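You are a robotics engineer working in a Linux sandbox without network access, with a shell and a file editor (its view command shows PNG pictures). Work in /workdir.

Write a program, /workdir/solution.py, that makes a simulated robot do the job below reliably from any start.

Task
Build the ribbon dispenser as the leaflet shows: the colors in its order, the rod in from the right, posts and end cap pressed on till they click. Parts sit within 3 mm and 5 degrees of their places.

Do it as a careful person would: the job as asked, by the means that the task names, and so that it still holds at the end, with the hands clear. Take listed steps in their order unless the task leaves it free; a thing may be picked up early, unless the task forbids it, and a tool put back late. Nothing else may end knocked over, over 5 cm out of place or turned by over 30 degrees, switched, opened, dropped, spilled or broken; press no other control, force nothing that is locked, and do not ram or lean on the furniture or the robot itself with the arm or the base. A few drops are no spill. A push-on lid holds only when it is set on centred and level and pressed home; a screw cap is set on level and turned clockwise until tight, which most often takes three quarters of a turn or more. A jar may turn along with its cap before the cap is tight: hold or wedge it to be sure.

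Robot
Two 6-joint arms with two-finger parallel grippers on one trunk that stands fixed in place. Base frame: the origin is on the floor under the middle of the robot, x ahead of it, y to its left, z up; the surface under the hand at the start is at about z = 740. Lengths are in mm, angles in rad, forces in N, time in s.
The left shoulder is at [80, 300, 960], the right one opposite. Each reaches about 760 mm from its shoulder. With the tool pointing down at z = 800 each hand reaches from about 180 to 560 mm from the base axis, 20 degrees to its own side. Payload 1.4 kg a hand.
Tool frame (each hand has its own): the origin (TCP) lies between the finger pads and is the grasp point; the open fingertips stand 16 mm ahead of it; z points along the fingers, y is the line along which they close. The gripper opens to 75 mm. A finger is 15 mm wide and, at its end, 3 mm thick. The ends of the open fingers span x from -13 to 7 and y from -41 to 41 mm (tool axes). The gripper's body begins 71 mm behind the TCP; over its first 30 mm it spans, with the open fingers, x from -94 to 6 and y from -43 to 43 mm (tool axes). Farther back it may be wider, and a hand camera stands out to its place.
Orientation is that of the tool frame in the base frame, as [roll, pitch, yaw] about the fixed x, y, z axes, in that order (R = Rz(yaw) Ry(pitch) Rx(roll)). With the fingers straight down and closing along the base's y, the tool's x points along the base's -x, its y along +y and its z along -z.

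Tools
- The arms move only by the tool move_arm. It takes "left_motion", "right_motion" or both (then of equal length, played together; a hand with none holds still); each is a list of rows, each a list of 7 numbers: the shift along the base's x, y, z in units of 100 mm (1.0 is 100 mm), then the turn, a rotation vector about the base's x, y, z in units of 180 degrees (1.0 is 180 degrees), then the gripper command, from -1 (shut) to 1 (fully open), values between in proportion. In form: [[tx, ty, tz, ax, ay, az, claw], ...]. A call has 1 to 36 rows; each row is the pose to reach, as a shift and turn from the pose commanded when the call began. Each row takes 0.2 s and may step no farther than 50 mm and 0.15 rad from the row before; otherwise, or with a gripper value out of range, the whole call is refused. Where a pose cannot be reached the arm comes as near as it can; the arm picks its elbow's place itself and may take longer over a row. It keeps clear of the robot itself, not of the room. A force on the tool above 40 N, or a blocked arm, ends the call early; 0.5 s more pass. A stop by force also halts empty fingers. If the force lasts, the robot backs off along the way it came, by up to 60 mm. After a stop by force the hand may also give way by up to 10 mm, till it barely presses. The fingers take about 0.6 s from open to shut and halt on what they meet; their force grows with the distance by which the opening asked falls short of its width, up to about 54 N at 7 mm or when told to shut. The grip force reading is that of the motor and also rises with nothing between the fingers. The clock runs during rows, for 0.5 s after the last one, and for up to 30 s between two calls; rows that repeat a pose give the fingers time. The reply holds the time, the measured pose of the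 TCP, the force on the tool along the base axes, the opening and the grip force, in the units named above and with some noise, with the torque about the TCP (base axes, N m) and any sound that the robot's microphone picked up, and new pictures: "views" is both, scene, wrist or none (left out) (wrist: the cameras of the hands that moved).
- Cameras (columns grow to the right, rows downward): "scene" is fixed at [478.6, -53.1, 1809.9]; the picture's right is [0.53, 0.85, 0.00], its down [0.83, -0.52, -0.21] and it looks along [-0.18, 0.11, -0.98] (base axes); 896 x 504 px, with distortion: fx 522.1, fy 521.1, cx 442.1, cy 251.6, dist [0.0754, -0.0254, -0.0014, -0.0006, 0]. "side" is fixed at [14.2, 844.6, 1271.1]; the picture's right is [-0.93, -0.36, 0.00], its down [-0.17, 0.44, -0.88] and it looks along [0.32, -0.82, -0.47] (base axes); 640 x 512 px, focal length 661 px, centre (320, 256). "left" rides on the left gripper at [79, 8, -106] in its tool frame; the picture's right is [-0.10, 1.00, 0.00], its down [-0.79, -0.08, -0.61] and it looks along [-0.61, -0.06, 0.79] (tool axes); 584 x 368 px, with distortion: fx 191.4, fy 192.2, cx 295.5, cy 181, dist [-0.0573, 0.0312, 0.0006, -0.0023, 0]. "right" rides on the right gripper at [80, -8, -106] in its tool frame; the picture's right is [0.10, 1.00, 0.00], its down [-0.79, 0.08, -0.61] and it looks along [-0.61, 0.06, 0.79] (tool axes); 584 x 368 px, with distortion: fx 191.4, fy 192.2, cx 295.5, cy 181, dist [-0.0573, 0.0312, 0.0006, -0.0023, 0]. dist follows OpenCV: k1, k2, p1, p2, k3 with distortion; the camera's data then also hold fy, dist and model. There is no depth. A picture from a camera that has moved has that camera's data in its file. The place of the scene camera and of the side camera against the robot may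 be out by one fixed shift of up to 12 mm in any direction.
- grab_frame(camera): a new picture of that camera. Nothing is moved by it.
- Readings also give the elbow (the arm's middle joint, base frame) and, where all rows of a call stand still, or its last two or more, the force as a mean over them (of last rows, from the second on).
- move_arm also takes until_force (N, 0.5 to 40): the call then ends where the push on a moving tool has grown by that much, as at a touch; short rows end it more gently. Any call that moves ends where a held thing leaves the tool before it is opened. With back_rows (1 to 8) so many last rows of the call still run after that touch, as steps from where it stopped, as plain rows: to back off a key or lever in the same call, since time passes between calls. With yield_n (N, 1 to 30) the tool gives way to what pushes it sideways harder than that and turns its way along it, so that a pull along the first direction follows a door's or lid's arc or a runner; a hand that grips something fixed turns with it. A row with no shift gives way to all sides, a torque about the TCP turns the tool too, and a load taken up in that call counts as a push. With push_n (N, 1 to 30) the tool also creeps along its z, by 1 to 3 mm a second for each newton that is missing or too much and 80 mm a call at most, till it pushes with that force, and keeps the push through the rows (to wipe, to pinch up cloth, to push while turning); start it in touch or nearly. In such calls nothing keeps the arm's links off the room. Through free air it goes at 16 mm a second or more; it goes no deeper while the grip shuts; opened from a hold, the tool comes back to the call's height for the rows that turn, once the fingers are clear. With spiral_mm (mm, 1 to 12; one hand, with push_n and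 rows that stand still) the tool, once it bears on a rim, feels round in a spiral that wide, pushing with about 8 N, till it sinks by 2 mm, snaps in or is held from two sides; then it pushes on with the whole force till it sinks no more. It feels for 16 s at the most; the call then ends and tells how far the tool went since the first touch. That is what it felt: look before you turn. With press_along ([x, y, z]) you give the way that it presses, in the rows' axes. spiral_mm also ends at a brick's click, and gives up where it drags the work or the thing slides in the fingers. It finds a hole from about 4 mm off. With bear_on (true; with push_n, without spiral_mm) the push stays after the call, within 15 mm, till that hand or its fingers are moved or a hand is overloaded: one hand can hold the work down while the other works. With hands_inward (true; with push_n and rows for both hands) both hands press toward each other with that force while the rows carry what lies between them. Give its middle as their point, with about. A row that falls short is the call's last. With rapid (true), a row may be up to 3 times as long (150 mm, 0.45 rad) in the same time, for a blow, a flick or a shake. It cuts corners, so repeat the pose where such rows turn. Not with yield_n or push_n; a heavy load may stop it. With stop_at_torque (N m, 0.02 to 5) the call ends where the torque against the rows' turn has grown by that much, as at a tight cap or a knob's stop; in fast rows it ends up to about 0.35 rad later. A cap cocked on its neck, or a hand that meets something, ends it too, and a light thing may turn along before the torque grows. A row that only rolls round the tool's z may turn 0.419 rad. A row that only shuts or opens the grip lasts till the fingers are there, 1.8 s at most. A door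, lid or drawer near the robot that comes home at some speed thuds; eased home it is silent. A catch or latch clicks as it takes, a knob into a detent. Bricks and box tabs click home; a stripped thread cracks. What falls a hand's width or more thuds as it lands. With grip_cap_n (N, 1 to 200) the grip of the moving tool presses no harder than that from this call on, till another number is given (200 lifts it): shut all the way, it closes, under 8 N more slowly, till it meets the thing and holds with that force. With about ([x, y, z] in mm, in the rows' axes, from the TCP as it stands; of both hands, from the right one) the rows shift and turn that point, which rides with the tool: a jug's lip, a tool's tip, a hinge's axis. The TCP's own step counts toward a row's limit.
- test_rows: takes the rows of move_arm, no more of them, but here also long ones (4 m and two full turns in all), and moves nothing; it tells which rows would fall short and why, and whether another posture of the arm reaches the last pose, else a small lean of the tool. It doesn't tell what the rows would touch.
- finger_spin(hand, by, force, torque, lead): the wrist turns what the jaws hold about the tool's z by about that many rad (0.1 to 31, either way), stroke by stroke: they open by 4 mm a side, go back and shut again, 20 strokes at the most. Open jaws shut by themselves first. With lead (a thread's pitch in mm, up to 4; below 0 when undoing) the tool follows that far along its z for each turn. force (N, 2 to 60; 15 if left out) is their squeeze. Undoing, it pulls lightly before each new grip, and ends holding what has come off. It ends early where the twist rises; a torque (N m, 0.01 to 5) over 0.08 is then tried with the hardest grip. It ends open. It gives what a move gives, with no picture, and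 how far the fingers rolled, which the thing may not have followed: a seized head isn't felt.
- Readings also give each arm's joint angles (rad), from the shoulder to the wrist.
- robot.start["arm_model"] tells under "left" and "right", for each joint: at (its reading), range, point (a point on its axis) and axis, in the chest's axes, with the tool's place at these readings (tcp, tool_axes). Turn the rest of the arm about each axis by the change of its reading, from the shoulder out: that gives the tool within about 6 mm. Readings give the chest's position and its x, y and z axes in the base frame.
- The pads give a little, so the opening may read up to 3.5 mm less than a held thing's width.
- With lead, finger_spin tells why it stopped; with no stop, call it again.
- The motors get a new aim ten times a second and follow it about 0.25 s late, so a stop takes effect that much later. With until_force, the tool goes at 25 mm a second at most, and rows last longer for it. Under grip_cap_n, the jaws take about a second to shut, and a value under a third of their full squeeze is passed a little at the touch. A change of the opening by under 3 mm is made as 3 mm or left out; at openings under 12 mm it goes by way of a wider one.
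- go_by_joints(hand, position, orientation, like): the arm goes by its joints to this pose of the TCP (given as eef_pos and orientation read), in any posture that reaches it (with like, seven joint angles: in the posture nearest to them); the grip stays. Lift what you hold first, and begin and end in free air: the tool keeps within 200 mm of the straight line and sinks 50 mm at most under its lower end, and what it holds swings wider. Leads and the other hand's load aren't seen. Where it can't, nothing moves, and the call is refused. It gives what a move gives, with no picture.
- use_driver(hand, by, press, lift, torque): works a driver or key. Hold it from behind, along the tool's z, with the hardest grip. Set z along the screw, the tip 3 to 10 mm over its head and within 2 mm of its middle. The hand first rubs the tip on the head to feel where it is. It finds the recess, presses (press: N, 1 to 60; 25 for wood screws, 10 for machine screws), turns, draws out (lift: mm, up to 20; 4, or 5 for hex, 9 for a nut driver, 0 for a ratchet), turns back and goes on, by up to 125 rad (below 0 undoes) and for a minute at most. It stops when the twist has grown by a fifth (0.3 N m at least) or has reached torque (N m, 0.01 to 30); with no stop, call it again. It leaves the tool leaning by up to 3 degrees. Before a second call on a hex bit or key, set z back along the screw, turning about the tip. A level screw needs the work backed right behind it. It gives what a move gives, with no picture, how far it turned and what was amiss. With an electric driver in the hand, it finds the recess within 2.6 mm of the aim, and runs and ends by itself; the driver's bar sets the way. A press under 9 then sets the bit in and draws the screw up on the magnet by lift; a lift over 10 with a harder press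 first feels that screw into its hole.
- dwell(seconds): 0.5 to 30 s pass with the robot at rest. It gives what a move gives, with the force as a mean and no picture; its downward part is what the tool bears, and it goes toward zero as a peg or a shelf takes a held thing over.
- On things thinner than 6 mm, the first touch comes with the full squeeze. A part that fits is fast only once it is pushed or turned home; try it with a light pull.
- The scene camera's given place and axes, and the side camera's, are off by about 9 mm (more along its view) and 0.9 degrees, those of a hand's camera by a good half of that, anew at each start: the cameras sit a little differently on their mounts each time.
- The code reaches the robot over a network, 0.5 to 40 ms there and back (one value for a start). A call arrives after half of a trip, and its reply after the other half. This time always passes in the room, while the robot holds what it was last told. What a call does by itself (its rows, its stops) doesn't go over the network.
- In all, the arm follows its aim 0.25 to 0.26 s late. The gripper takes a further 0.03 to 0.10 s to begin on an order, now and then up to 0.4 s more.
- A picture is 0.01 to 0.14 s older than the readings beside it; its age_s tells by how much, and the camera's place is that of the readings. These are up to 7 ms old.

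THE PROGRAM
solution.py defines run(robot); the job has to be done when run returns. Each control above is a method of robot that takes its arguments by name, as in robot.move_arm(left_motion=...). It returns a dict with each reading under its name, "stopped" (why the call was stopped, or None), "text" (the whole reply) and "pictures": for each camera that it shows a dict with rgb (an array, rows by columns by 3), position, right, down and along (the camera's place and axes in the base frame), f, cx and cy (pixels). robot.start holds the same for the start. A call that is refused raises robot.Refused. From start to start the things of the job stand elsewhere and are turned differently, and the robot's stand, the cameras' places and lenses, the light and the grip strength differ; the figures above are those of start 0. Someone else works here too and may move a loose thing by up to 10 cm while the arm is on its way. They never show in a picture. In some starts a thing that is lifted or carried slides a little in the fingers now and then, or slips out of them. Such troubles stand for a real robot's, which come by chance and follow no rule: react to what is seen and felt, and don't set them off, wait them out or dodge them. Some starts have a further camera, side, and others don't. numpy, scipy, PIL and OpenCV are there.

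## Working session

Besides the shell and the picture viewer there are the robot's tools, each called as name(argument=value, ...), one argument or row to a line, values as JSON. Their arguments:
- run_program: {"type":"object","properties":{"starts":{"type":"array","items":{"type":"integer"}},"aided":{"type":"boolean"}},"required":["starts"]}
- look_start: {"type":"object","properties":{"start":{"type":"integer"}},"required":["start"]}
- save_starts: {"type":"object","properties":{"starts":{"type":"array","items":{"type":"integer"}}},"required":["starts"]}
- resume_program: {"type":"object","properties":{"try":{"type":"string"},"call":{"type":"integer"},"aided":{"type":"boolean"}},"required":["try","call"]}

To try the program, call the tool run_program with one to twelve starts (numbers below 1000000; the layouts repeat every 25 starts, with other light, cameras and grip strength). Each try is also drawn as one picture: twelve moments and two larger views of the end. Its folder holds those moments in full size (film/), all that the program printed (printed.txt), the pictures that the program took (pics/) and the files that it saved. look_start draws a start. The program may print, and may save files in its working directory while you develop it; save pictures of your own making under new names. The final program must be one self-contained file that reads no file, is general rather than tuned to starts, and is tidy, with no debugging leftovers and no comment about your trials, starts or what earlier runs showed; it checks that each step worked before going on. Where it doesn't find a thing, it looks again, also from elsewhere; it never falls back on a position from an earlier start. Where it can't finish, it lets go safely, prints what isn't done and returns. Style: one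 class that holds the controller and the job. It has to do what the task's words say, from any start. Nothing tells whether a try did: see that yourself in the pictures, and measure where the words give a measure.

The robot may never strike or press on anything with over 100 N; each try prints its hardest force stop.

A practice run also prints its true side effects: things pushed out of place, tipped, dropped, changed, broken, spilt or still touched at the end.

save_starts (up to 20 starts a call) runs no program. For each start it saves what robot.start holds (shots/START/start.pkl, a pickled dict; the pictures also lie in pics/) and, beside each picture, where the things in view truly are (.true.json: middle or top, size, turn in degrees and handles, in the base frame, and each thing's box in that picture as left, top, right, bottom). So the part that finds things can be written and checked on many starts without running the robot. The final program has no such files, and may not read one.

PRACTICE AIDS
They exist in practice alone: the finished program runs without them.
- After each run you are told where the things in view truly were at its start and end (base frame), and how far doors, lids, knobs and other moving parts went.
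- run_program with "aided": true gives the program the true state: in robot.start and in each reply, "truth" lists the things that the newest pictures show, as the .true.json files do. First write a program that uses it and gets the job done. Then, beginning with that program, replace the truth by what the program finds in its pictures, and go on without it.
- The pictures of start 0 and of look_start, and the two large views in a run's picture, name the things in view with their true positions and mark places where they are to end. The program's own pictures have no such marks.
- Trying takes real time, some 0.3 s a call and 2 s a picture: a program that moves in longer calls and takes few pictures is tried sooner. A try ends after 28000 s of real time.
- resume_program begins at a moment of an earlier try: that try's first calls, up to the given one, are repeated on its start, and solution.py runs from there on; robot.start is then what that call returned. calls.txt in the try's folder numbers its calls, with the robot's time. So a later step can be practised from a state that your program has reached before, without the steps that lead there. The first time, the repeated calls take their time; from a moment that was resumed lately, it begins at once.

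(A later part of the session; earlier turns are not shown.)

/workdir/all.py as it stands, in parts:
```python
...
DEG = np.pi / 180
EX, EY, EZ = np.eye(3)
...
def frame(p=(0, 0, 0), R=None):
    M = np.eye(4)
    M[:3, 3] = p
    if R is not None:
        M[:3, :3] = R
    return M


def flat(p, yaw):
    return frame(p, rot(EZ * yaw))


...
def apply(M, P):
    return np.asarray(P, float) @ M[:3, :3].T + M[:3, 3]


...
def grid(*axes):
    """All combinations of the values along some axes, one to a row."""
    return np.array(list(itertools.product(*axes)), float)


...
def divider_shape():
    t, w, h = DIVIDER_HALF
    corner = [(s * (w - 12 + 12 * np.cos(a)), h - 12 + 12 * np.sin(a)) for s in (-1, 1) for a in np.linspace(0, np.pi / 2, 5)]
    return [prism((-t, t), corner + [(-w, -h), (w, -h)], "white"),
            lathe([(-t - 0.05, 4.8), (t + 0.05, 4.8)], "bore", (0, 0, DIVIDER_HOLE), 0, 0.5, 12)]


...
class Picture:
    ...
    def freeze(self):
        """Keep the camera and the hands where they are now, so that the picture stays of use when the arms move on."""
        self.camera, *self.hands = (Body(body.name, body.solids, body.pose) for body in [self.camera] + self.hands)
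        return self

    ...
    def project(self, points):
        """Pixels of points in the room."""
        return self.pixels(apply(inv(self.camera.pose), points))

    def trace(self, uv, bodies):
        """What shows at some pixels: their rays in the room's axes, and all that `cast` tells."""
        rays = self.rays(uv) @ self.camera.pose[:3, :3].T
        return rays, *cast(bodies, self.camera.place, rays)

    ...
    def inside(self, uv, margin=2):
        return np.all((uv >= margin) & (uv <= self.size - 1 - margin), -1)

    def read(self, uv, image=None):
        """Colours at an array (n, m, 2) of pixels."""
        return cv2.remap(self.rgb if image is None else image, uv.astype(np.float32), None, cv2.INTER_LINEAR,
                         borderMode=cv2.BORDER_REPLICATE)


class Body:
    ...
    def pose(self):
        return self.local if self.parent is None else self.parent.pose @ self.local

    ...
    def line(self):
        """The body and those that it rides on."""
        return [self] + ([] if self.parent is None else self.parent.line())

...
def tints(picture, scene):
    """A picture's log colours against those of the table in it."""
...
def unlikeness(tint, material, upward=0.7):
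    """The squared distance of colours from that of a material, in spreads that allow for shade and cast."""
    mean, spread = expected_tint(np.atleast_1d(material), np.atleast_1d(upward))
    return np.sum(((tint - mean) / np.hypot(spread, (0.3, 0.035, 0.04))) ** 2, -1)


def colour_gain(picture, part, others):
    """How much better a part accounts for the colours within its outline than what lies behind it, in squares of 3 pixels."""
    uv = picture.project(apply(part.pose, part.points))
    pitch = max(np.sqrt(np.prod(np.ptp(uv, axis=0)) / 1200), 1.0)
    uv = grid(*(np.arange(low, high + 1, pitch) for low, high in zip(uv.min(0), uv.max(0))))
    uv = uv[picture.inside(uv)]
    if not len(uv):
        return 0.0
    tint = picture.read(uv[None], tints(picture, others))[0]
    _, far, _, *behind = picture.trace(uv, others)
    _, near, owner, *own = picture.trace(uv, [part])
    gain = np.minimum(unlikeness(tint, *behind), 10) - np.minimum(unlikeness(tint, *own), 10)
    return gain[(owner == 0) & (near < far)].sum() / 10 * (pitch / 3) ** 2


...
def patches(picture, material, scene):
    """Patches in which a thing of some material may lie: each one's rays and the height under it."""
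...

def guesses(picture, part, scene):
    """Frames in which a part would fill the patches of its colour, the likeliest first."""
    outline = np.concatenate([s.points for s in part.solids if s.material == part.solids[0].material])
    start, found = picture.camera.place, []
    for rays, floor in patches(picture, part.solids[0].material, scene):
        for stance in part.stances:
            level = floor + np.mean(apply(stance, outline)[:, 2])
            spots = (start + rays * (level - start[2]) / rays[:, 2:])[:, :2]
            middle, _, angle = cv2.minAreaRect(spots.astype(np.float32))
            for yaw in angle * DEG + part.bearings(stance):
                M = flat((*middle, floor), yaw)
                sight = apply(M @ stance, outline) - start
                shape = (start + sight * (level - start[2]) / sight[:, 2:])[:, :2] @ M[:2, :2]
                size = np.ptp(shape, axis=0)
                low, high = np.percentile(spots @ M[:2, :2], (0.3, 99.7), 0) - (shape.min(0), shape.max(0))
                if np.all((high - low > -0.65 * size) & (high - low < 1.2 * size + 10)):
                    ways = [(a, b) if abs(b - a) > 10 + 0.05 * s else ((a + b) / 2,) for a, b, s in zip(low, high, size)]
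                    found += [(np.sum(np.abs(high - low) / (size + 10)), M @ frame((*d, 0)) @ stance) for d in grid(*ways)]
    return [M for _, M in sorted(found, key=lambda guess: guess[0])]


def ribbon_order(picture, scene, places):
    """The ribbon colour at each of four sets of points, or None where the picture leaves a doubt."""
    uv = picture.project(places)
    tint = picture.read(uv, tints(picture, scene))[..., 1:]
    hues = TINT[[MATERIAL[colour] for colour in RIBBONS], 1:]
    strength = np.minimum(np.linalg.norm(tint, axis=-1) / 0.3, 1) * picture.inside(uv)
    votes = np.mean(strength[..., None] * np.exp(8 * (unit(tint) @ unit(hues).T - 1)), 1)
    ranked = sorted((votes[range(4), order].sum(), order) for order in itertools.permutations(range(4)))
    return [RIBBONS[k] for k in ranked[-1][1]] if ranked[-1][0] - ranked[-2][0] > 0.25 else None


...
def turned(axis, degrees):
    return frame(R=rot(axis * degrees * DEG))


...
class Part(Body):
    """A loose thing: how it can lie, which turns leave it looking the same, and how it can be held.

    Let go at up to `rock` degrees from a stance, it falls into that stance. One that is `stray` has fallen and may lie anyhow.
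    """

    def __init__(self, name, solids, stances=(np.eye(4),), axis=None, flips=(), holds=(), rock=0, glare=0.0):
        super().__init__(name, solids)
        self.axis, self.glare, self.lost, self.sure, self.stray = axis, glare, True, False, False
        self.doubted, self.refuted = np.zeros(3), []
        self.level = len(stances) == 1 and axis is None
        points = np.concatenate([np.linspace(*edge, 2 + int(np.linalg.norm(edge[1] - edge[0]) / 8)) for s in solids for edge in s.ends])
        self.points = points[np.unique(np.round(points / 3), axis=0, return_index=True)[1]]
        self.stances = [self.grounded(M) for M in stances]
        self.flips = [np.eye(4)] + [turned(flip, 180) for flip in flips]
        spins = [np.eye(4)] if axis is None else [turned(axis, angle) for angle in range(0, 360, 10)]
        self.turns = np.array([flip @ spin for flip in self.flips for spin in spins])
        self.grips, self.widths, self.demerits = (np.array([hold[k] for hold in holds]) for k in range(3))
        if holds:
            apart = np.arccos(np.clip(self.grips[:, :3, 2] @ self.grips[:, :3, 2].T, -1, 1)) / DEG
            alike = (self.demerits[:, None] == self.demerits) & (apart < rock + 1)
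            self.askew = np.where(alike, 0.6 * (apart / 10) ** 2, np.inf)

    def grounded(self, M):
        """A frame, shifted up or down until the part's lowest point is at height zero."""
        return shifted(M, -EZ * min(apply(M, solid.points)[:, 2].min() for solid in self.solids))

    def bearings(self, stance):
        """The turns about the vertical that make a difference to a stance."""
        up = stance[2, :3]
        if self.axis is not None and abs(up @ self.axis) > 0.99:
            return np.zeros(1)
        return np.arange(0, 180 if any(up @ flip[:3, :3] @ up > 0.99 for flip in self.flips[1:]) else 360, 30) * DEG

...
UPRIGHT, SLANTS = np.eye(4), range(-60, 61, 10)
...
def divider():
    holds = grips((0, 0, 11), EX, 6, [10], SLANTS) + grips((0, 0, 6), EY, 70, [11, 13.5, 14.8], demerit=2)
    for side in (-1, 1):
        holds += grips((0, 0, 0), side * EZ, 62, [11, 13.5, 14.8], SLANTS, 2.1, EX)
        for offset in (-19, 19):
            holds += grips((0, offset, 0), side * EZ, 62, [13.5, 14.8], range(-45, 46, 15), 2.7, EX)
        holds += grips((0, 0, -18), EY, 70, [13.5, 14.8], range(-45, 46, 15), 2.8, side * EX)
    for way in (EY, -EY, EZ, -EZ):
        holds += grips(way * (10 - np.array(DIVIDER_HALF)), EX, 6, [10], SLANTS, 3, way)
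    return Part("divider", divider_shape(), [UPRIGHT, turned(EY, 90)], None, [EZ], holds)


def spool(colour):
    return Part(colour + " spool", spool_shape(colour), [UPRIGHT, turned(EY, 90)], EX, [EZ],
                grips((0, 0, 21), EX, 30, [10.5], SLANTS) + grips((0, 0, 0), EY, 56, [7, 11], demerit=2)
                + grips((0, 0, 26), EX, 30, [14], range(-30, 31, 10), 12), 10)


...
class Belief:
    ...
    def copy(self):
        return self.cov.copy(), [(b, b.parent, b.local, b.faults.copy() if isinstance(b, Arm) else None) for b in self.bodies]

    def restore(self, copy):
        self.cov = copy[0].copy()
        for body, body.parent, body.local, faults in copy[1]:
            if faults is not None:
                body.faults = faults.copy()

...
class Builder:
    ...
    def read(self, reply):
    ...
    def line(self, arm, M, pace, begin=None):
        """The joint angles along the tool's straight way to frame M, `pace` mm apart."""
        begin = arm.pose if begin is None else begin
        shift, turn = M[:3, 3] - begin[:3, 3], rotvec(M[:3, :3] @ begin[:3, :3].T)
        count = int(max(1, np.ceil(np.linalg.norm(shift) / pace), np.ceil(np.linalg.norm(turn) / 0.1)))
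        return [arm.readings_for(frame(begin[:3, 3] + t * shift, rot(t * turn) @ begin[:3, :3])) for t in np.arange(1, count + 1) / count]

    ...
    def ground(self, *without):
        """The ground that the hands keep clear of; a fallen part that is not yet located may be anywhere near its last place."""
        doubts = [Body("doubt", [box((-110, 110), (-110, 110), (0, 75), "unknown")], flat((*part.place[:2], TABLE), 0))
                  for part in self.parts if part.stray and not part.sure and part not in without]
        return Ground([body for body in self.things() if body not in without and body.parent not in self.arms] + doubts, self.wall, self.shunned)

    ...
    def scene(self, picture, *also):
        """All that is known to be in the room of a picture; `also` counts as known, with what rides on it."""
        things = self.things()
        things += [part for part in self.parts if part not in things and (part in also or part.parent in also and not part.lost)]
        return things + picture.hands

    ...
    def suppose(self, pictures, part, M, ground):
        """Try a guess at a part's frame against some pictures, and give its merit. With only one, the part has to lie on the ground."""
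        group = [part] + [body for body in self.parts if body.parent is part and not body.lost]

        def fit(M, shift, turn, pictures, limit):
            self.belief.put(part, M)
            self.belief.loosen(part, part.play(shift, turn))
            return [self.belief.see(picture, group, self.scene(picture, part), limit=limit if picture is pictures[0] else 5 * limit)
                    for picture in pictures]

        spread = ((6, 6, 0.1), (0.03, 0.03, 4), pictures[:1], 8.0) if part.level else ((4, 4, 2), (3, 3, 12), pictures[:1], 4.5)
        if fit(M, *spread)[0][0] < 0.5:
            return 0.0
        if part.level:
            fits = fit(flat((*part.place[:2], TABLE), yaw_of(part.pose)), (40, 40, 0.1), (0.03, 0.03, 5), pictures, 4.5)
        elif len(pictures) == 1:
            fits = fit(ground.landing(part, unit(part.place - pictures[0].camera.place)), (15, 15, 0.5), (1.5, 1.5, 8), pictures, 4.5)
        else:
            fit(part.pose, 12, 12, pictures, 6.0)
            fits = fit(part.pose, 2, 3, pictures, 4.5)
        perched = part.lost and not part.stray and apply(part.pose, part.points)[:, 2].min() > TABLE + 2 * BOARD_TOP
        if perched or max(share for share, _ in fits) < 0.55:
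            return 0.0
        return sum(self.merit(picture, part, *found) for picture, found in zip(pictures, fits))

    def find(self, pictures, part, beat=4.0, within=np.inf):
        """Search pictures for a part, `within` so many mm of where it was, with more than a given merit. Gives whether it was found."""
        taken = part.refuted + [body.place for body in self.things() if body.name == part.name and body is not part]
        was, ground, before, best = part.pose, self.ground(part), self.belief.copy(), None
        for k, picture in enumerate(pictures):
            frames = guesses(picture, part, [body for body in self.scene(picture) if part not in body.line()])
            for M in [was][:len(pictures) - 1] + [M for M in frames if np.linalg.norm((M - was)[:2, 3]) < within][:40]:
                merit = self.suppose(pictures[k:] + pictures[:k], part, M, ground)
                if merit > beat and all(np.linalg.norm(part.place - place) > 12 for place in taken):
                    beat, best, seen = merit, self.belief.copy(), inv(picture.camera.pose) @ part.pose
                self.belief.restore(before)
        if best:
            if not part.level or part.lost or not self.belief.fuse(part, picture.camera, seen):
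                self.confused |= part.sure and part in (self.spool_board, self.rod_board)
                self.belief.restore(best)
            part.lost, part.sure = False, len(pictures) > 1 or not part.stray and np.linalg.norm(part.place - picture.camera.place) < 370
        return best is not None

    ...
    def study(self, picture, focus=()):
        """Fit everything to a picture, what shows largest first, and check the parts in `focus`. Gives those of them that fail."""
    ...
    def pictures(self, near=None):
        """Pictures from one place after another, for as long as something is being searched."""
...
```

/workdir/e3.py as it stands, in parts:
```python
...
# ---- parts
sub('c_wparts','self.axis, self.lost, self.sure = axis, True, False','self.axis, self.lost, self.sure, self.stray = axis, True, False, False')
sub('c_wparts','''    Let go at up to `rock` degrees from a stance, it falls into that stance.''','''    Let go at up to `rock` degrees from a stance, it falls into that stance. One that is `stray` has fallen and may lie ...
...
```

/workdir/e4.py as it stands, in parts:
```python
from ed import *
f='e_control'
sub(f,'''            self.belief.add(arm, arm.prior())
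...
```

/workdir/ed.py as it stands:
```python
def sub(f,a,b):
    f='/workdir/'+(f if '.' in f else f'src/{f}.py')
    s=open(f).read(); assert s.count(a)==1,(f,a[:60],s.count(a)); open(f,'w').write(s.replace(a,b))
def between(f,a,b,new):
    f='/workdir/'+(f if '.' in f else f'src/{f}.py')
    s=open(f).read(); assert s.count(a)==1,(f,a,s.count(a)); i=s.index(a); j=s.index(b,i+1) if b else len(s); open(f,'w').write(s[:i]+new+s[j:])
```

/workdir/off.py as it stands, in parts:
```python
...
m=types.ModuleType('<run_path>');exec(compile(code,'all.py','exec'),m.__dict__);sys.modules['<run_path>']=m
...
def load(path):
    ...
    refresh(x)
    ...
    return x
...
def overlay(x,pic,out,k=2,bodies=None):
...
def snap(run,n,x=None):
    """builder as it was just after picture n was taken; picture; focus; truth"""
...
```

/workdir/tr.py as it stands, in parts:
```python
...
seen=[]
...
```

```bash
cd /workdir && sed -n 74,398p runs/030_start3/log.txt | cut -c1-130 | grep -v "^    v[0-9]* [lrs] \[.*[0-9] $\|vantage\|park\|^       \[\| prepare \| fit \|pinpoint\|shut" | sed 's/yaw //g; s/lean //g; s/side //g' | awk '!s[$0]++' | grep -v "find1 divider False" | head -50; python3 tr.py 030_start3 divider | tail -22 | tr '\n' ' '
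```

```text
INJECTED at [419.  71. 880.] row 14 width 0.0
HALT injected drop
    v14 find1 divider True [ 511.4 -614.9  743.1] z [0.5, 0.87, -0.01] x [0.0, -0.01, -1.0] 1.6s [7, 0] []
    v17 r []  
    v17 find3 divider False [ 511.6 -614.7  743. ] z [0.5, 0.87, -0.01] x [0.0, -0.01, -1.0] 1.6s [0] [12, 90]
    v18 find1 divider True [394.4 157.3 743.2] z [-0.33, 0.94, -0.01] x [0.03, 0.0, -1.0] 1.5s [4, 0] []
    v21 find3 divider True [389.9 158.9 742.8] z [-0.11, 0.99, -0.0] x [0.0, -0.0, -1.0] 4.6s [55, 52, 18] [12, 90]
  plan -> (left <-14 0 8|180 -80 0> 70 None None) 2.1s
77 154s take left divider <-14 0 8|180 -80 0> 70
91 188s put_aleft True
91 188s set_down left <273 142 776|-28 0 -25> <275 134 762|151 99 25> True
    v26 find3 divider True [273.4 131.5 742.9] z [-0.87, 0.49, 0.0] x [-0.0, -0.01, -1.0] 4.5s [109, 104, 94] [12, 90]
  plan -> (right <-14 0 6|180 -90 0> 70 <257 18 757|85 0 0> <258 24 743|-94 90 0>) 2.0s
107 234s take right divider <-14 0 6|180 -90 0> 70
113 258s set_down right <257 18 757|85 0 0> <258 24 743|-94 90 0>
  plan -> (left <-12 0 13|0 59 0> 70 <274 32 784|-107 59 0> <270 20 771|72 -180 0>) 2.0s
119 267s take left divider <-12 0 13|0 59 0> 70
125 288s set_down left <274 32 784|-107 59 0> <270 20 771|72 -180 0>
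    v32 find1 divider True [ 419.3 -629.1  743.2] z [0.53, -0.85, -0.02] x [-0.0, 0.02, -1.0] 0.9s [5, 4, 0] [4]
    v32 l [divi] base8 rod 7 rod4 bar7 end 8 divi2 divi3 MISSED divider
HALT the divider is not where it was
    v35 find3 divider False [ 419.2 -629.2  743.2] z [0.53, -0.85, -0.02] x [-0.0, 0.02, -1.0] 1.4s [0] [12, 90]
    v37 find1 divider True [280.5  51.9 743.1] z [0.3, 0.96, 0.0] x [0.0, 0.0, -1.0] 1.9s [26, 14, 9] []
    v40 find3 divider True [280.5  51.9 742.7] z [0.29, 0.96, -0.01] x [-0.01, -0.01, -1.0] 4.2s [82, 78, 70] [12, 90]
  plan -> (left <-14 0 -18|180 -90 0> 70 <250 160 757|86 0 0> <249 142 743|-93 90 0>) 1.
151 356s take left divider <-14 0 -18|180 -90 0> 70
156 371s set_down left <250 160 757|86 0 0> <249 142 743|-93 90 0>
    v43 l [divi] spoo9 base8 divi8 divi8 MISSED divider
    v44 find1 divider True [249.8 143.4 742.9] z [-0.06, -1.0, -0.0] x [-0.01, 0.0, -1.0] 1.4s [16, 1, 0] []
    v47 find3 divider True [249.3 143.4 742.8] z [-0.05, -1.0, 0.0] x [-0.0, -0.0, -1.0] 4.1s [80, 79, 78] [12, 90]
  plan -> (left <-12 0 13|0 59 0> 70 <278 54 784|-110 59 0> <273 42 771|-110 -180 0>) 2.
175 429s take left divider <-12 0 13|0 59 0> 70
182 449s set_down left <278 54 784|-110 59 0> <273 42 771|-110 -180 0>
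    v50 find1 divider True [260.    8.9 742.9] z [-0.36, -0.93, 0.0] x [-0.0, -0.0, -1.0] 0.9s [94, 69, 0] [4]
    v50 l [divi] base8 rod 7 rod4 bar7 end 8 divi3 divi4 MISSED divider
    v53 find3 divider True [260.8   9.1 742.9] z [-0.35, -0.94, 0.0] x [-0.0, -0.0, -1.0] 4.2s [80, 79, 78] [12, 90]
  plan -> (right <-14 19 0|0 -180 -90> 62 <288 -94 757|6 0 0> <269 -96 743|96 90 0>) 2.2
197 489s take right divider <-14 19 0|0 -180 -90> 62
203 510s set_down right <288 -94 757|6 0 0> <269 -96 743|96 90 0>
    v56 find1 divider True [ 893.2 -527.9  746. ] z [-0.53, 0.84, 0.1] x [-0.18, 0.0, -0.98] 1.5s [9, 8, 3] [4]
    v56 r [divi] base8 rod 8 spoo9 rod6 gree7 bar8 divi7 divi7 MISSED divider
    v56 find0 divider False [ 893.2 -527.9  746. ] z [-0.53, 0.84, 0.1] x [-0.18, 0.0, -0.98] 0.0s [] [12, 90]
    v57 r []  
    v58 find1 divider True [269.6 -96.9 743.2] z [0.1, -0.99, -0.0] x [-0.0, 0.0, -1.0] 1.8s [19, 11, 4] []
    v61 find3 divider True [269.  -96.4 743. ] z [0.1, -0.99, -0.0] x [-0.0, 0.0, -1.0] 4.5s [87, 85, 79] [12, 90]
  plan -> (right <-14 19 0|0 -180 -90> 62 <243 79 757|-10 0 0> <262 76 743|79 90 0>) 1.9
220 556s take right divider <-14 19 0|0 -180 -90> 62
226 578s set_down right <243 79 757|-10 0 0> <262 76 743|79 90 0>
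    v64 r [divi] base9 spoo9 rod 8 gree7 pink8 rod5 bar8 divi6 divi6 MISSED divider
    v67 find1 divider True [224.2  83.5 743.2] z [-0.18, -0.98, 0.0] x [-0.0, -0.0, -1.0] 1.5s [35, 24, 6] []
75 ([270, 134, 777], -89.0, 65) 76 ([273, 131, 743], -107.0, 90) 80 ([273, 81, 761], -7.0, 90) 81 ([271, 82, 743], -97.0, 90) 83 ([268, 44, 786], -119.0, 1) 84 ([254, 15, 743], -118.0, 90) 89 ([254, -34, 760], -1.0, 90) 90 ([254, -33, 743], 94.0, 90) 92 ([262, 26, 786], 96.0, 1) 93 ([270, -4, 743], 98.0, 90) 95 ([407, 147, 743], -92.0, 90) 100 ([270, 82, 760], 30.0, 90) 103 ([420, 4, 818], 90.0, 0) 104 ([421, 5, 801], 90.0, 0) 105 ([421, 4, 785], 90.0, 0) 107 ([423, -35, 826], -90.0, 0) 108 ([421, -37, 801], -90.0, 0) 109 ([421, -38, 785], -91.0, 0) 111 ([422, -81, 830], -91.0, 1) 112 ([417, -79, 797], -91.0, 2) 113 ([421, -78, 799], -91.0, 2) 114 ([421, -80, 785], -90.0, 0) 
```

```bash
cd /workdir && cat ed.py && cat > t41.py <<'E'
"""single-picture search for fallen dividers: true vs false merits"""
from off import *
import off
rows=[]
def colour_gain2(picture, part, others):
    uv = picture.project(apply(part.pose, part.points))
    pitch = max(np.sqrt(np.prod(np.ptp(uv, axis=0)) / 1200), 1.0)
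    uv = grid(*(np.arange(low, high + 1, pitch) for low, high in zip(uv.min(0), uv.max(0))))
    uv = uv[picture.inside(uv)]
    if not len(uv): return 0.0,0.0
    tint = picture.read(uv[None], tints(picture, others))[0]
    _, far, _, *behind = picture.trace(uv, others)
    _, near, owner, *own = picture.trace(uv, [part])
    gain = np.minimum(unlikeness(tint, *behind), 10) - np.minimum(unlikeness(tint, *own), 10)
    g=gain[(owner == 0) & (near < far)]
    return g.sum() / 10 * (pitch / 3) ** 2,(g-np.clip(g,-1,1)).sum() / 10 * (pitch / 3) ** 2
for run in sys.argv[1:]:
    for f in sorted(glob.glob(f'runs/{run}/snap*.pkl'))[10::3]:
        n=int(f[-7:-4]);x,p,focus,truth=snap(run,n)
        T=[t for t in truth or [] if t['name'].startswith('divider') or 'divider' in t['name']]
        T=[t for t in T if t.get('tilt',0)>20]
        d=[d for d in x.dividers if d.stray or d.lost or abs(d.pose[2,2])<.5]
        if not T or not d or d[0].parent in x.arms: continue
        d=d[0];c=np.array(T[0]['centre']);d.lost,d.stray,d.sure=True,True,False
        x.study(p);g=x.ground(d);before=x.belief.copy();res=[]
        for M in guesses(p,d,[b for b in x.scene(p) if d not in b.line()])[:40]:
            log=[];mer=x.merit
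            def spy(picture,part,share,count):
                log.append((share,count,*colour_gain2(picture,part,[b for b in x.scene(picture) if b is not part])));return 1
            x.merit=spy;x.suppose([p],d,M,g);del x.merit
            if log: res.append((np.linalg.norm(d.place-c)<18,*log[0]))
            x.belief.restore(before)
        o=''
        for ok in(True,False):
            r=[r[1:] for r in res if r[0]==ok]
            if r:
                s,k,g0,g1=max(r,key=lambda r:r[1]*(2*r[0]-1)+r[3]);o+=f' {"T" if ok else "F"} s{s:.2f} n{k:.0f} e{k*(2*s-1):.0f} g{g0:.0f}/{g1:.0f} |'
        print(run[4:],n,p.camera.name[:2],int(np.linalg.norm(p.camera.place-c)),o,flush=True)
E
(python3 t41.py 030_start3 030_start24 > tmp/o1.txt 2>&1 &  python3 t41.py 030_start23 030_start18 > tmp/o2.txt 2>&1; wait); cat tmp/o1.txt tmp/o2.txt | awk 'NF>4' | head -90;  cat tmp/o1.txt tmp/o2.txt | awk 'NF<=4' | tr '\n' ';'
```

```text
def sub(f,a,b):
    f='/workdir/'+(f if '.' in f else f'src/{f}.py')
    s=open(f).read(); assert s.count(a)==1,(f,a[:60],s.count(a)); open(f,'w').write(s.replace(a,b))
def between(f,a,b,new):
    f='/workdir/'+(f if '.' in f else f'src/{f}.py')
    s=open(f).read(); assert s.count(a)==1,(f,a,s.count(a)); i=s.index(a); j=s.index(b,i+1) if b else len(s); open(f,'w').write(s[:i]+new+s[j:])
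start3 14 sc 1135  F s0.78 n14 e8 g-0/1 |
start3 20 le 238  T s0.61 n36 e8 g15/0 |
start3 26 le 257  T s0.93 n30 e26 g22/8 |
start3 38 le 224  T s0.91 n33 e27 g-1/4 |
start3 41 le 155  T s0.89 n53 e41 g-4/3 |
start3 44 le 297  T s0.90 n27 e22 g-6/1 |
start3 47 le 236  T s0.82 n43 e27 g29/16 |
start3 56 ri 150  T s0.87 n48 e36 g-32/6 | F s0.77 n20 e11 g-2/-0 |
start3 59 ri 229  T s0.89 n31 e25 g-24/2 |
start3 62 ri 150  T s0.84 n48 e33 g-31/4 | F s0.74 n21 e10 g-3/-0 |
start3 77 ri 263  T s0.88 n35 e26 g-2/4 | F s0.79 n8 e5 g3/2 |
start3 86 ri 261  F s0.56 n39 e5 g-275/-244 |
start3 95 le 311  F s0.92 n40 e34 g6/0 |
start3 98 le 193  F s0.92 n40 e33 g22/6 |
start3 104 le 64  F s0.67 n40 e14 g-1/0 |
start3 110 le 427  T s0.90 n33 e26 g2/5 | F s0.69 n37 e14 g53/30 |
start3 119 le 217  T s0.79 n51 e30 g-78/-18 |
start3 122 le 201  T s0.80 n31 e19 g-40/-8 | F s0.55 n24 e2 g-6/-3 |
start3 125 le 183  T s0.83 n62 e41 g-37/7 |
start3 128 le 177  T s0.82 n64 e40 g-27/9 |
start3 131 ri 376  F s0.57 n18 e2 g-5/-0 |
start3 134 le 175  T s0.80 n59 e35 g-52/-8 |
start3 143 ri 315  F s0.63 n7 e2 g6/5 |
start3 146 ri 317  F s0.82 n7 e5 g7/5 |
start24 20 le 316  T s0.86 n31 e22 g-1/0 |
start24 23 le 265  T s0.92 n30 e25 g4/4 |
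start24 26 le 242  T s0.89 n49 e39 g-21/1 |
start24 29 le 443  T s0.78 n18 e10 g-5/-0 |
start24 32 ri 185  T s0.74 n101 e48 g304/273 | F s0.59 n21 e4 g19/16 |
start24 35 ri 235  T s0.87 n45 e34 g-5/-0 | F s0.69 n11 e4 g36/30 |
start24 44 ri 384  T s0.79 n22 e12 g-4/-0 |
start24 56 ri 466  T s0.66 n8 e3 g-2/-0 | F s0.72 n7 e3 g-2/-0 |
start24 62 ri 315  F s0.73 n69 e32 g16/21 |
start24 68 ri 367  F s0.59 n10 e2 g-5/-3 |
start24 71 ri 434  T s0.86 n13 e9 g-1/-0 | F s0.65 n13 e4 g-3/-1 |
start24 74 ri 209  T s0.73 n33 e16 g-82/-26 |
start23 20 ri 411  F s0.67 n6 e2 g-1/-0 |
start23 23 le 279  F s0.79 n25 e14 g-4/-0 |
start23 44 sc 1097  F s0.78 n38 e21 g-32/-28 |
start23 47 sc 1097  F s0.56 n38 e5 g2/6 |
start23 50 le 205  F s0.62 n8 e2 g-2/-1 |
start23 71 le 293  T s0.64 n47 e13 g21/29 |
start23 74 ri 253  F s0.80 n11 e7 g-1/-0 |
start23 77 ri 245  F s0.57 n8 e1 g-0/-0 |
start23 122 le 244  T s0.89 n36 e29 g-15/1 |
start23 125 ri 166  T s0.83 n50 e33 g-52/-7 |
start23 128 le 241  T s0.96 n41 e38 g12/6 |
start23 134 le 232  T s0.84 n41 e28 g-20/2 |
start23 137 le 218  T s0.95 n25 e23 g-15/1 |
start23 140 le 240  T s0.90 n40 e32 g-9/3 |
start23 143 le 162  T s0.61 n50 e11 g-92/-30 | F s0.65 n17 e5 g-13/-4 |
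start23 146 le 300  T s0.90 n29 e23 g-12/0 |
start23 149 le 241  T s0.86 n42 e30 g2/1 |
start23 152 le 164  F s0.60 n14 e3 g-6/-1 |
start23 155 le 256  T s0.77 n38 e20 g-11/1 |
start23 161 le 238  T s0.91 n38 e31 g-27/1 |
start23 164 le 155  T s0.89 n51 e40 g-44/6 |
start23 167 ri 500  F s0.56 n10 e1 g-5/-2 |
start23 170 ri 455  T s0.81 n8 e5 g-2/-0 |
start23 176 ri 440  T s0.77 n8 e5 g-1/0 |
start23 179 le 300  T s0.78 n28 e16 g-6/1 | F s0.75 n6 e3 g-1/-0 |
start23 182 ri 593  F s0.60 n17 e3 g-10/-3 |
start23 188 ri 446  F s0.59 n7 e1 g-2/-1 |
start18 17 le 185  T s0.76 n80 e42 g407/350 |
start18 20 le 241  T s0.85 n44 e31 g-1/5 |
start18 23 le 458  T s0.85 n29 e20 g-6/0 | F s0.60 n33 e6 g-16/-3 |
start18 26 le 459  T s0.85 n29 e20 g-6/0 |
start18 29 le 485  T s0.82 n30 e19 g-5/-0 | F s0.71 n14 e6 g1/0 |
start18 32 le 485  T s0.83 n31 e21 g-6/1 |
start18 35 le 435  F s0.69 n16 e6 g-2/-2 |
start18 38 le 305  F s0.77 n81 e44 g129/113 |
start18 53 le 524  F s0.71 n6 e3 g-1/-1 |
start18 59 le 386  F s0.58 n22 e4 g-18/-5 |
start18 65 ri 759  T s0.90 n7 e6 g-1/-0 | F s0.78 n7 e4 g-1/-0 |
start18 71 ri 624  T s0.72 n9 e4 g-2/-0 | F s0.57 n21 e3 g-3/-1 |
start18 80 le 422  F s0.80 n8 e5 g-5/-4 |
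start3 17 ri 630 ;start3 29 ri 157 ;start3 35 ri 640 ;start3 53 le 257 ;start3 65 ri 304 ;start3 68 ri 220 ;start3 71 le 158 ;start3 74 le 160 ;start3 101 le 179 ;start3 107 le 269 ;start3 113 le 277 ;start3 116 ri 426 ;start3 137 ri 452 ;start3 140 ri 347 ;start3 149 ri 287 ;start24 17 ri 366 ;start24 38 le 528 ;start24 41 le 287 ;start24 47 ri 263 ;start24 50 ri 429 ;start24 53 ri 424 ;start24 59 ri 293 ;start24 65 ri 473 ;start24 77 ri 236 ;start23 14 le 289 ;start23 17 le 198 ;start23 26 le 177 ;start23 29 ri 235 ;start23 32 le 213 ;start23 35 le 330 ;start23 38 le 326 ;start23 41 ri 430 ;start23 53 le 319 ;start23 56 le 361 ;start23 59 si 912 ;start23 62 si 912 ;start23 65 ri 444 ;start23 68 ri 397 ;start23 110 le 376 ;start23 113 ri 413 ;start23 116 ri 262 ;start23 173 le 282 ;start23 185 ri 488 ;start23 191 ri 483 ;start23 194 ri 371 ;start18 14 le 231 ;start18 50 ri 763 ;start18 56 ri 593 ;start18 62 ri 763 ;start18 68 ri 636 ;start18 74 ri 674 ;start18 77 ri 686 ;
```

```bash
cd /workdir && rm -f tmp/a.png; python3 tr.py 030_start23 divider 12 80; python3 - <<'E'
import cv2,numpy as np,pickle
def im(run,n):
    d=pickle.load(open(f'runs/{run}/snap{n:03d}.pkl','rb'))[2];return cv2.resize(cv2.imdecode(d['rgb'],1)[...,::-1],(584,368))
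r='030_start23'
cv2.imwrite('tmp/a.png',np.vstack([np.hstack([im(r,14),im(r,17)]),np.hstack([im(r,32),im(r,77)])]))
E
```

```text
12 ([235, 471, 779], -79.0, 0) ([243, 426, 779], -79.0, 0) ([252, 380, 779], -79.0, 0) ([261, 335, 779], -79.0, 0) ([411, 121, 785], -93.0, 0)
14 ([398, 164, 758], -93.0, 58) ([411, 119, 785], -93.0, 4)
80 ([247, 116, 786], -117.0, 1)
```

View /workdir/tmp/a.png

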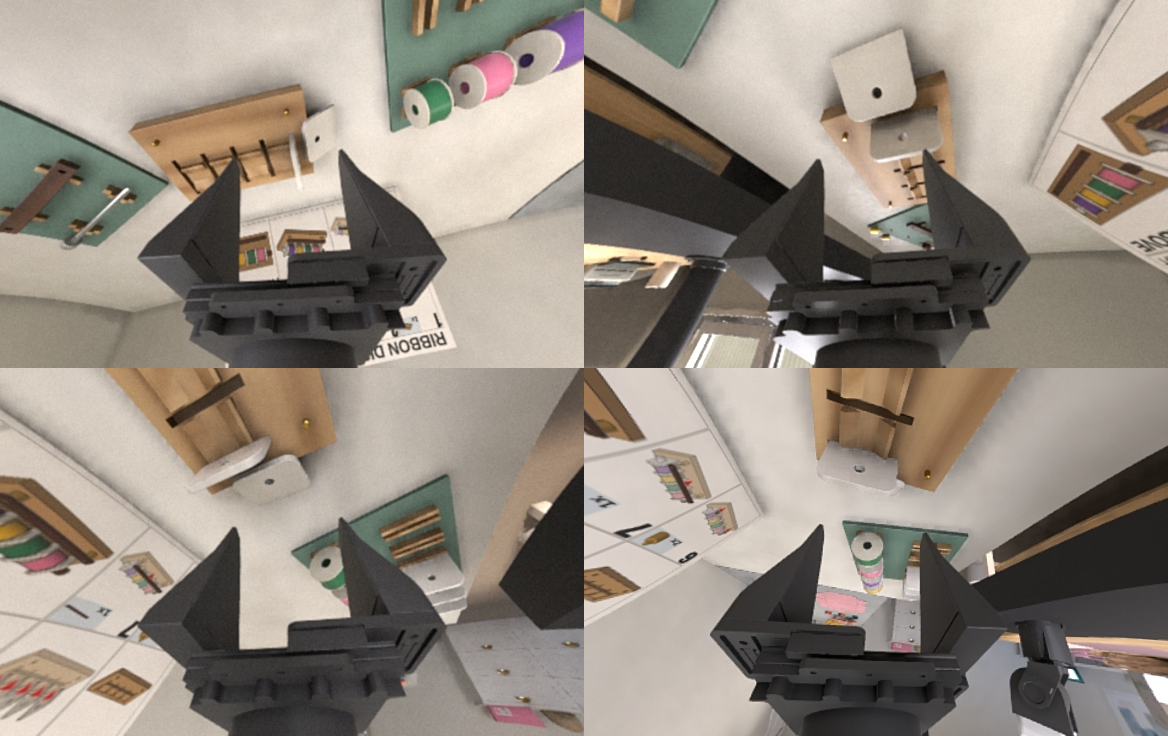

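```bash
cd /workdir && cp -r src src_030 && python3 - <<'E'
from ed import *
sub('c_wfind','''    return gain[(owner == 0) & (near < far)].sum() / 10 * (pitch / 3) ** 2''','''    return (gain - np.clip(gain, -1.3, 1.3))[(owner == 0) & (near < far)].sum() / 9 * (pitch / 3) ** 2''')
between('c_wfind','def guesses(','def ribbon_order','''def hull(spots):
    return cv2.convexHull(spots.astype(np.float32))


def guesses(picture, part, scene):
    """Frames in which a part would fill the patches of its colour, the likeliest first."""
    outline = np.concatenate([s.points for s in part.solids if s.material == part.solids[0].material])
    start, found = picture.camera.place, []
    for rays, floor in patches(picture, part.solids[0].material, scene):
        for stance in part.stances + part.leans * part.stray:
            level = floor + np.mean(apply(stance, outline)[:, 2])
            spots = (start + rays * (level - start[2]) / rays[:, 2:])[:, :2]
            patch = hull(spots)
            middle, _, angle = cv2.minAreaRect(patch)
            for yaw in angle * DEG + part.bearings(stance):
                M = flat((*middle, floor), yaw)
                sight = apply(M @ stance, outline) - start
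                shape = (start + sight * (level - start[2]) / sight[:, 2:])[:, :2]
                size = np.ptp(shape @ M[:2, :2], axis=0)
                low, high = np.percentile(spots @ M[:2, :2], (0.3, 99.7), 0) - np.percentile(shape @ M[:2, :2], (0, 100), 0)
                if np.all((high - low > -0.65 * size) & (high - low < 1.2 * size + 10)):
                    for d in grid(*[(a, b) if abs(b - a) > 10 + 0.05 * s else ((a + b) / 2,) for a, b, s in zip(low, high, size)]):
                        guess = hull(shape + M[:2, :2] @ d)
                        both = cv2.intersectConvexConvex(guess, patch)[0]
                        found.append((both / (cv2.contourArea(guess) + cv2.contourArea(patch) - both), M @ frame((*d, 0)) @ stance))
    return [M for _, M in sorted(found, key=lambda guess: -guess[0])]


''')
sub('c_wparts','''    Let go at up to `rock` degrees from a stance, it falls into that stance. One that is `stray` has fallen and may lie anyhow.
    """

    def __init__(self, name, solids, stances=(np.eye(4),), axis=None, flips=(), holds=(), rock=0, glare=0.0):''','''    Let go at up to `rock` degrees from a stance, it falls into that stance.
    One that is `stray` has fallen and may lie anyhow, such as in one of its `leans` against something.
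    """

    def __init__(self, name, solids, stances=(np.eye(4),), axis=None, flips=(), holds=(), rock=0, glare=0.0, leans=()):''')
sub('c_wparts','''        self.stances = [self.grounded(M) for M in stances]''','''        self.stances, self.leans = ([self.grounded(M) for M in frames] for frames in (stances, leans))''')
sub('c_wparts','''    return Part("divider", divider_shape(), [UPRIGHT, turned(EY, 90)], None, [EZ], holds)''','''    leans = [turned(EY, slope) @ turned(EX, spin) for slope in (25, 60) for spin in range(0, 360, 90)]
    return Part("divider", divider_shape(), [UPRIGHT, turned(EY, 90)], None, [EZ], holds, leans=leans)''')
sub('c_wparts','''range(-30, 31, 10), 12), 10)''','''range(-30, 31, 10), 12), 10, leans=[turned(EY, 25), turned(EY, 60)])''')
sub('e_control','''((4, 4, 2), (3, 3, 12), pictures[:1], 4.5)''','''((4, 4, 2), 10 if part.stray else (3, 3, 12), pictures[:1], 4.5)''')
sub('e_control','''< within][:40]:''','''< within][:40 + 40 * part.stray]:''')
E
cat > t42.py <<'E'
"""single-picture search for fallen dividers"""
from off import *
for spec in sys.argv[1:]:
    run,a,b,st=spec.split(':');out=[]
    for n in range(int(a),int(b),int(st)):
        x,p,focus,truth=snap(run,n)
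        T=[t for t in truth or [] if 'divider' in t['name'] and t.get('tilt',0)>20]
        d=[d for d in x.dividers if d.stray or d.lost or abs(d.pose[2,2])<.5]
        if not T or not d or d[0].parent in x.arms: continue
        d=d[0];c=np.array(T[0]['centre']);d.lost,d.stray,d.sure=True,True,False
        x.study(p);t=time.process_time();ms=[];sp=x.suppose
        def spy(*a):
            r=sp(*a);ms.append((r,np.linalg.norm(d.place-c)));return r
        x.suppose=spy;ok=x.find([p],d);good=[k for k,(r,e) in enumerate(ms) if r>4 and e<15]
        out.append(f"{n}{p.camera.name[0]}{np.linalg.norm(p.camera.place-c)/100:.0f}:"+(f"e{np.linalg.norm(d.place-c):.0f},t{np.arccos(d.pose[2,2])/DEG:.0f}/{T[0]['tilt']},m{max(ms)[0]:.0f},k{good[:1]}" if ok else '-'))
    print(run,' '.join(out),'%.1fs'%(time.process_time()-t),flush=True)
E
(python3 t42.py 030_start23:14:78:2 > tmp/o1.txt 2>&1 &  python3 t42.py 030_start3:14:66:3 030_start24:20:78:3 030_start18:14:40:3  > tmp/o2.txt 2>&1; wait); cat tmp/o1.txt tmp/o2.txt
```

```text
030_start23 14l3:- 16l2:e172,t91/58,m6,k[] 18r3:e592,t104/58,m7,k[] 20r4:- 22r6:e405,t131/58,m17,k[] 24r4:e212,t61/58,m15,k[] 26l2:- 28l2:e2,t58/58,m164,k[27] 30l2:e214,t59/58,m8,k[] 32l2:- 34l2:- 36s11:- 38l3:e380,t13/58,m32,k[] 40r5:e453,t138/58,m30,k[] 42l4:e221,t20/58,m5,k[] 44s11:- 46l3:e45,t100/58,m58,k[] 48l2:e3,t56/58,m99,k[2] 50l2:e116,t68/58,m50,k[] 52l3:e224,t29/58,m21,k[] 54r5:e382,t90/58,m8,k[] 56l4:e36,t124/58,m9,k[] 58s11:e243,t169/58,m6,k[] 60l3:e175,t94/58,m4,k[] 62s9:e7,t58/58,m156,k[28] 64l3:e2,t60/58,m161,k[61] 66l2:e60,t33/58,m267,k[] 68r4:e413,t13/58,m62,k[] 70s9:e8,t58/58,m156,k[30] 72l2:e3,t56/58,m150,k[2] 74r3:e157,t86/58,m7,k[] 76l2:e2,t55/58,m188,k[77] 3.0s
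030_start3 14s11:e769,t92/90,m19,k[] 17r6:e846,t1/90,m8,k[] 20l2:e17,t99/90,m22,k[] 26l3:e2,t90/90,m33,k[0] 29r2:- 35r6:e724,t149/90,m25,k[] 38l2:e2,t90/90,m31,k[19] 41l2:e2,t90/90,m45,k[53] 44l3:e2,t90/90,m22,k[8] 47l2:e2,t90/90,m44,k[0] 53l3:e33,t98/90,m15,k[] 56r2:e2,t90/90,m45,k[12] 59r2:e3,t90/90,m29,k[9] 62r2:e2,t90/90,m40,k[1] 65r3:- 2.7s
030_start24 20l3:e1,t90/90,m22,k[11] 23l3:e2,t90/90,m28,k[0] 26l2:e1,t90/90,m39,k[0] 29l4:e2,t90/90,m10,k[0] 32r2:e1,t91/90,m394,k[8] 35r2:e1,t90/90,m33,k[2] 38l5:- 41l3:- 44r4:e539,t90/90,m104,k[0] 47r3:e440,t88/90,m6,k[] 50r4:e314,t1/90,m15,k[] 53r4:e312,t120/90,m19,k[] 56r5:e311,t47/90,m5,k[] 59r3:- 62r3:e333,t96/90,m51,k[] 65r5:e149,t106/90,m26,k[] 68r4:e380,t90/90,m45,k[] 71r4:e61,t97/90,m10,k[0] 74r2:e259,t115/90,m5,k[] 77r2:e740,t94/90,m7,k[] 2.7s
030_start18 14l2:e1,t112/113,m199,k[20] 17l2:e2,t110/113,m457,k[5] 20l2:e1,t90/90,m36,k[0] 23l5:e2,t90/90,m20,k[1] 26l5:e2,t90/90,m21,k[1] 29l5:e1,t90/90,m19,k[0] 32l5:e3,t90/90,m21,k[0] 35l4:e1036,t89/90,m8,k[] 38l3:e279,t89/90,m206,k[] 2.7s
```

```bash
cd /workdir && rm -f tmp/a.png; cat > t43.py <<'E'
from off import *
ims=[]
for spec in sys.argv[1:]:
    run,n=spec.split(':');n=int(n)
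    x,p,focus,truth=snap(run,n)
    d=[d for d in x.dividers if d.stray or d.lost or abs(d.pose[2,2])<.5][0];d.lost,d.stray,d.sure=True,True,False
    x.study(p);ok=x.find([p],d);d.lost=False
    overlay(x,p,'tmp/b.png',2,[d]);im=cv2.imread('tmp/b.png');c=(p.project(d.place)*2).astype(int);c=np.clip(c,(200,160),np.array(im.shape[1::-1])-(200,160))
    im=im[c[1]-160:c[1]+160,c[0]-200:c[0]+200].copy();cv2.putText(im,spec[4:],(5,20),0,.6,(255,0,0),2);ims.append(im)
ims+=[0*ims[0]]*(-len(ims)%3)
cv2.imwrite('tmp/a.png',np.vstack([np.hstack(ims[i:i+3]) for i in range(0,len(ims),3)]))
E
python3 t43.py 030_start23:66 030_start23:46 030_start23:50 030_start23:68 030_start23:38 030_start24:44 030_start18:38 030_start24:62 030_start23:40
```

```text
(no output)
```

View /workdir/tmp/a.png

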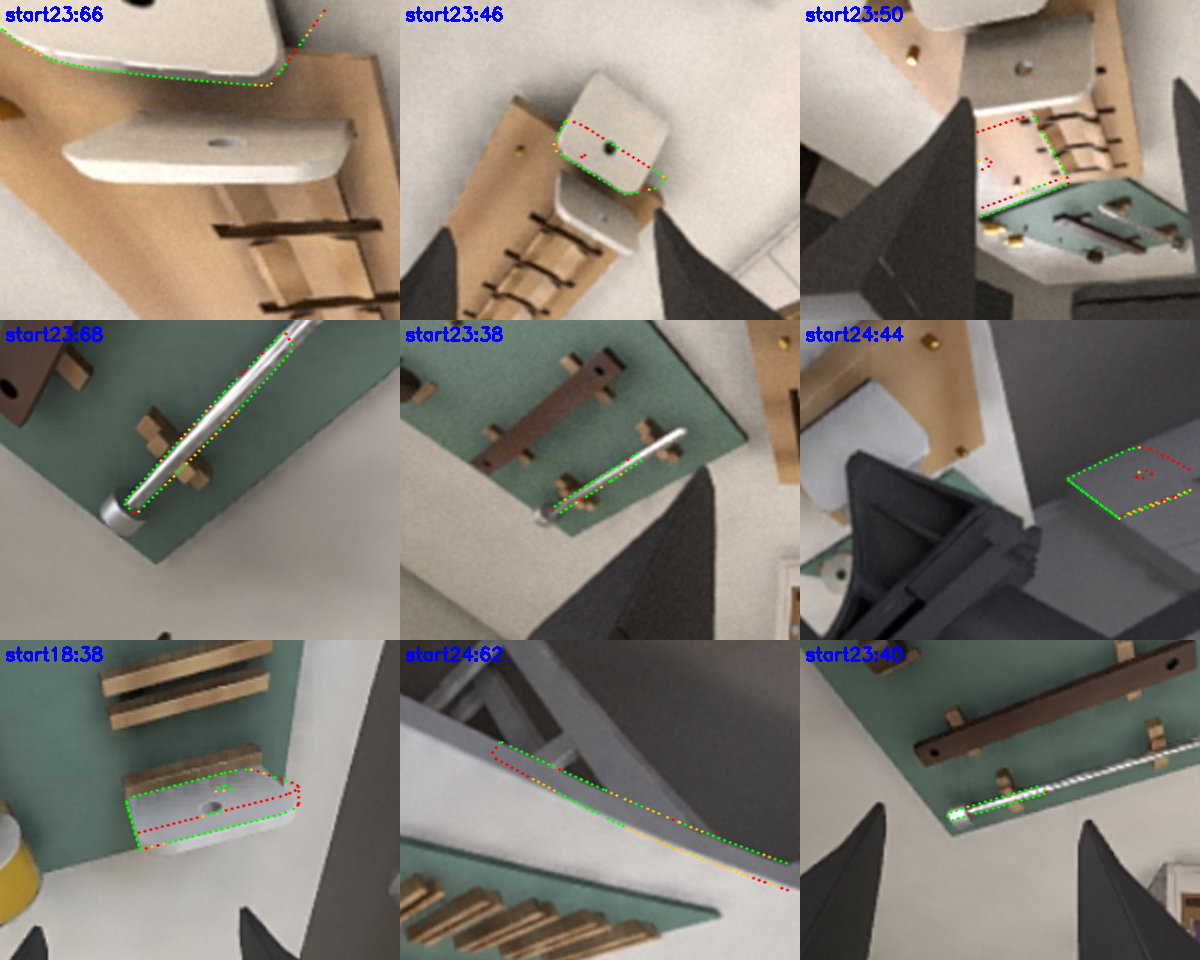

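```bash
cd /workdir && cat > t44.py <<'E'
"""three-picture pinpoints of a run, offline"""
from off import *
import re
for run in sys.argv[1:]:
    out=[]
    for n in [int(m.group(1)) for m in re.finditer(r' v(\d+) find3 ',open(f'runs/{run}/log.txt').read())]:
        ps=[];T=[]
        for k in (n-2,n-1,n):
            x,p,focus,truth=snap(run,k);x.study(p);ps.append(p.freeze())
            d=[d for d in x.parts if d.stray and not d.sure]
            if d: T+=[t for t in truth or [] if d[0].name.split()[-1] in t['name'] and np.linalg.norm(np.array(t['centre'])-d[0].place)<80 and all(np.linalg.norm(np.array(t['centre'])-o.place)>9 for o in x.parts if o is not d[0] and o.name==d[0].name)]
        if not d: continue
        d=d[0];t=time.process_time();ms=[];sp=x.suppose;c=np.array(T[0]['centre']) if T else np.zeros(3)
        def spy(*a):
            r=sp(*a);ms.append((r,np.linalg.norm(d.place-c)));return r
        x.suppose=spy;ok=x.find(ps,d,12,90);good=[r for r,e in ms if r>12 and e<8];bad=[r for r,e in ms if e>8]
        out.append(f"{n}:"+(f"e{np.linalg.norm(d.place-c):.0f},t{np.arccos(d.pose[2,2])/DEG:.0f}/{T and T[0]['tilt']},m{max(ms)[0]:.0f}x{len(good)},f{max(bad+[0]):.0f}" if ok else '-'+'!'*bool(T)))
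    print(run,' '.join(out),'%.1fs'%(time.process_time()-t),flush=True)
E
(python3 t44.py 030_start23 030_start18 > tmp/o1.txt 2>&1 &  python3 t44.py 030_start3 030_start24 > tmp/o2.txt 2>&1; wait); cat tmp/o1.txt tmp/o2.txt
```

```text
030_start23 18:-! 26:- 30:e1,t58/58,m358x5,f241 34:e28,t86/58,m71x0,f71 50:e1,t57/58,m310x4,f121 74:e1,t57/58,m326x9,f182 78:e2,t57/58,m249x4,f208 99:e1,t1/1,m752x11,f321 117:e1,t90/90,m73x10,f0 124:e2,t91/90,m108x15,f0 129:e2,t90/90,m124x9,f0 136:e2,t90/90,m108x11,f0 142:e2,t90/90,m93x12,f0 149:e1,t90/90,m97x11,f0 156:e1,t91/90,m88x12,f5 163:e1,t91/90,m94x19,f1 172:e1,t3/0,m141x6,f65 2.4s
030_start18 16:e0,t113/113,m913x34,f595 21:e1,t90/90,m72x8,f0 39:e1,t7/7,m692x19,f431 54:e0,t85/90,m116x14,f73 66:e1,t92/90,m131x12,f77 77:e1,t1/180,m1034x9,f144 1.5s
030_start3 17:e1133,t36/[],m107x0,f107 21:e1,t90/90,m77x5,f27 26:e2,t90/90,m115x9,f0 35:e1085,t146/[],m90x0,f90 40:e2,t90/90,m89x12,f0 47:e2,t90/90,m101x9,f0 53:e3,t90/90,m85x10,f0 61:e3,t90/90,m105x14,f18 70:e3,t90/90,m60x8,f0 78:e3,t90/90,m95x14,f12 87:e2,t90/90,m95x6,f6 98:e2,t90/90,m100x13,f9 9.5s
030_start24 23:e1,t90/90,m67x12,f0 28:e1,t90/90,m68x8,f4 33:e0,t90/90,m904x12,f617 37:e1,t90/90,m67x9,f0 51:e1,t92/90,m129x10,f93 56:e1,t89/89,m145x12,f90 68:e1,t92/90,m147x12,f90 2.4s
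```

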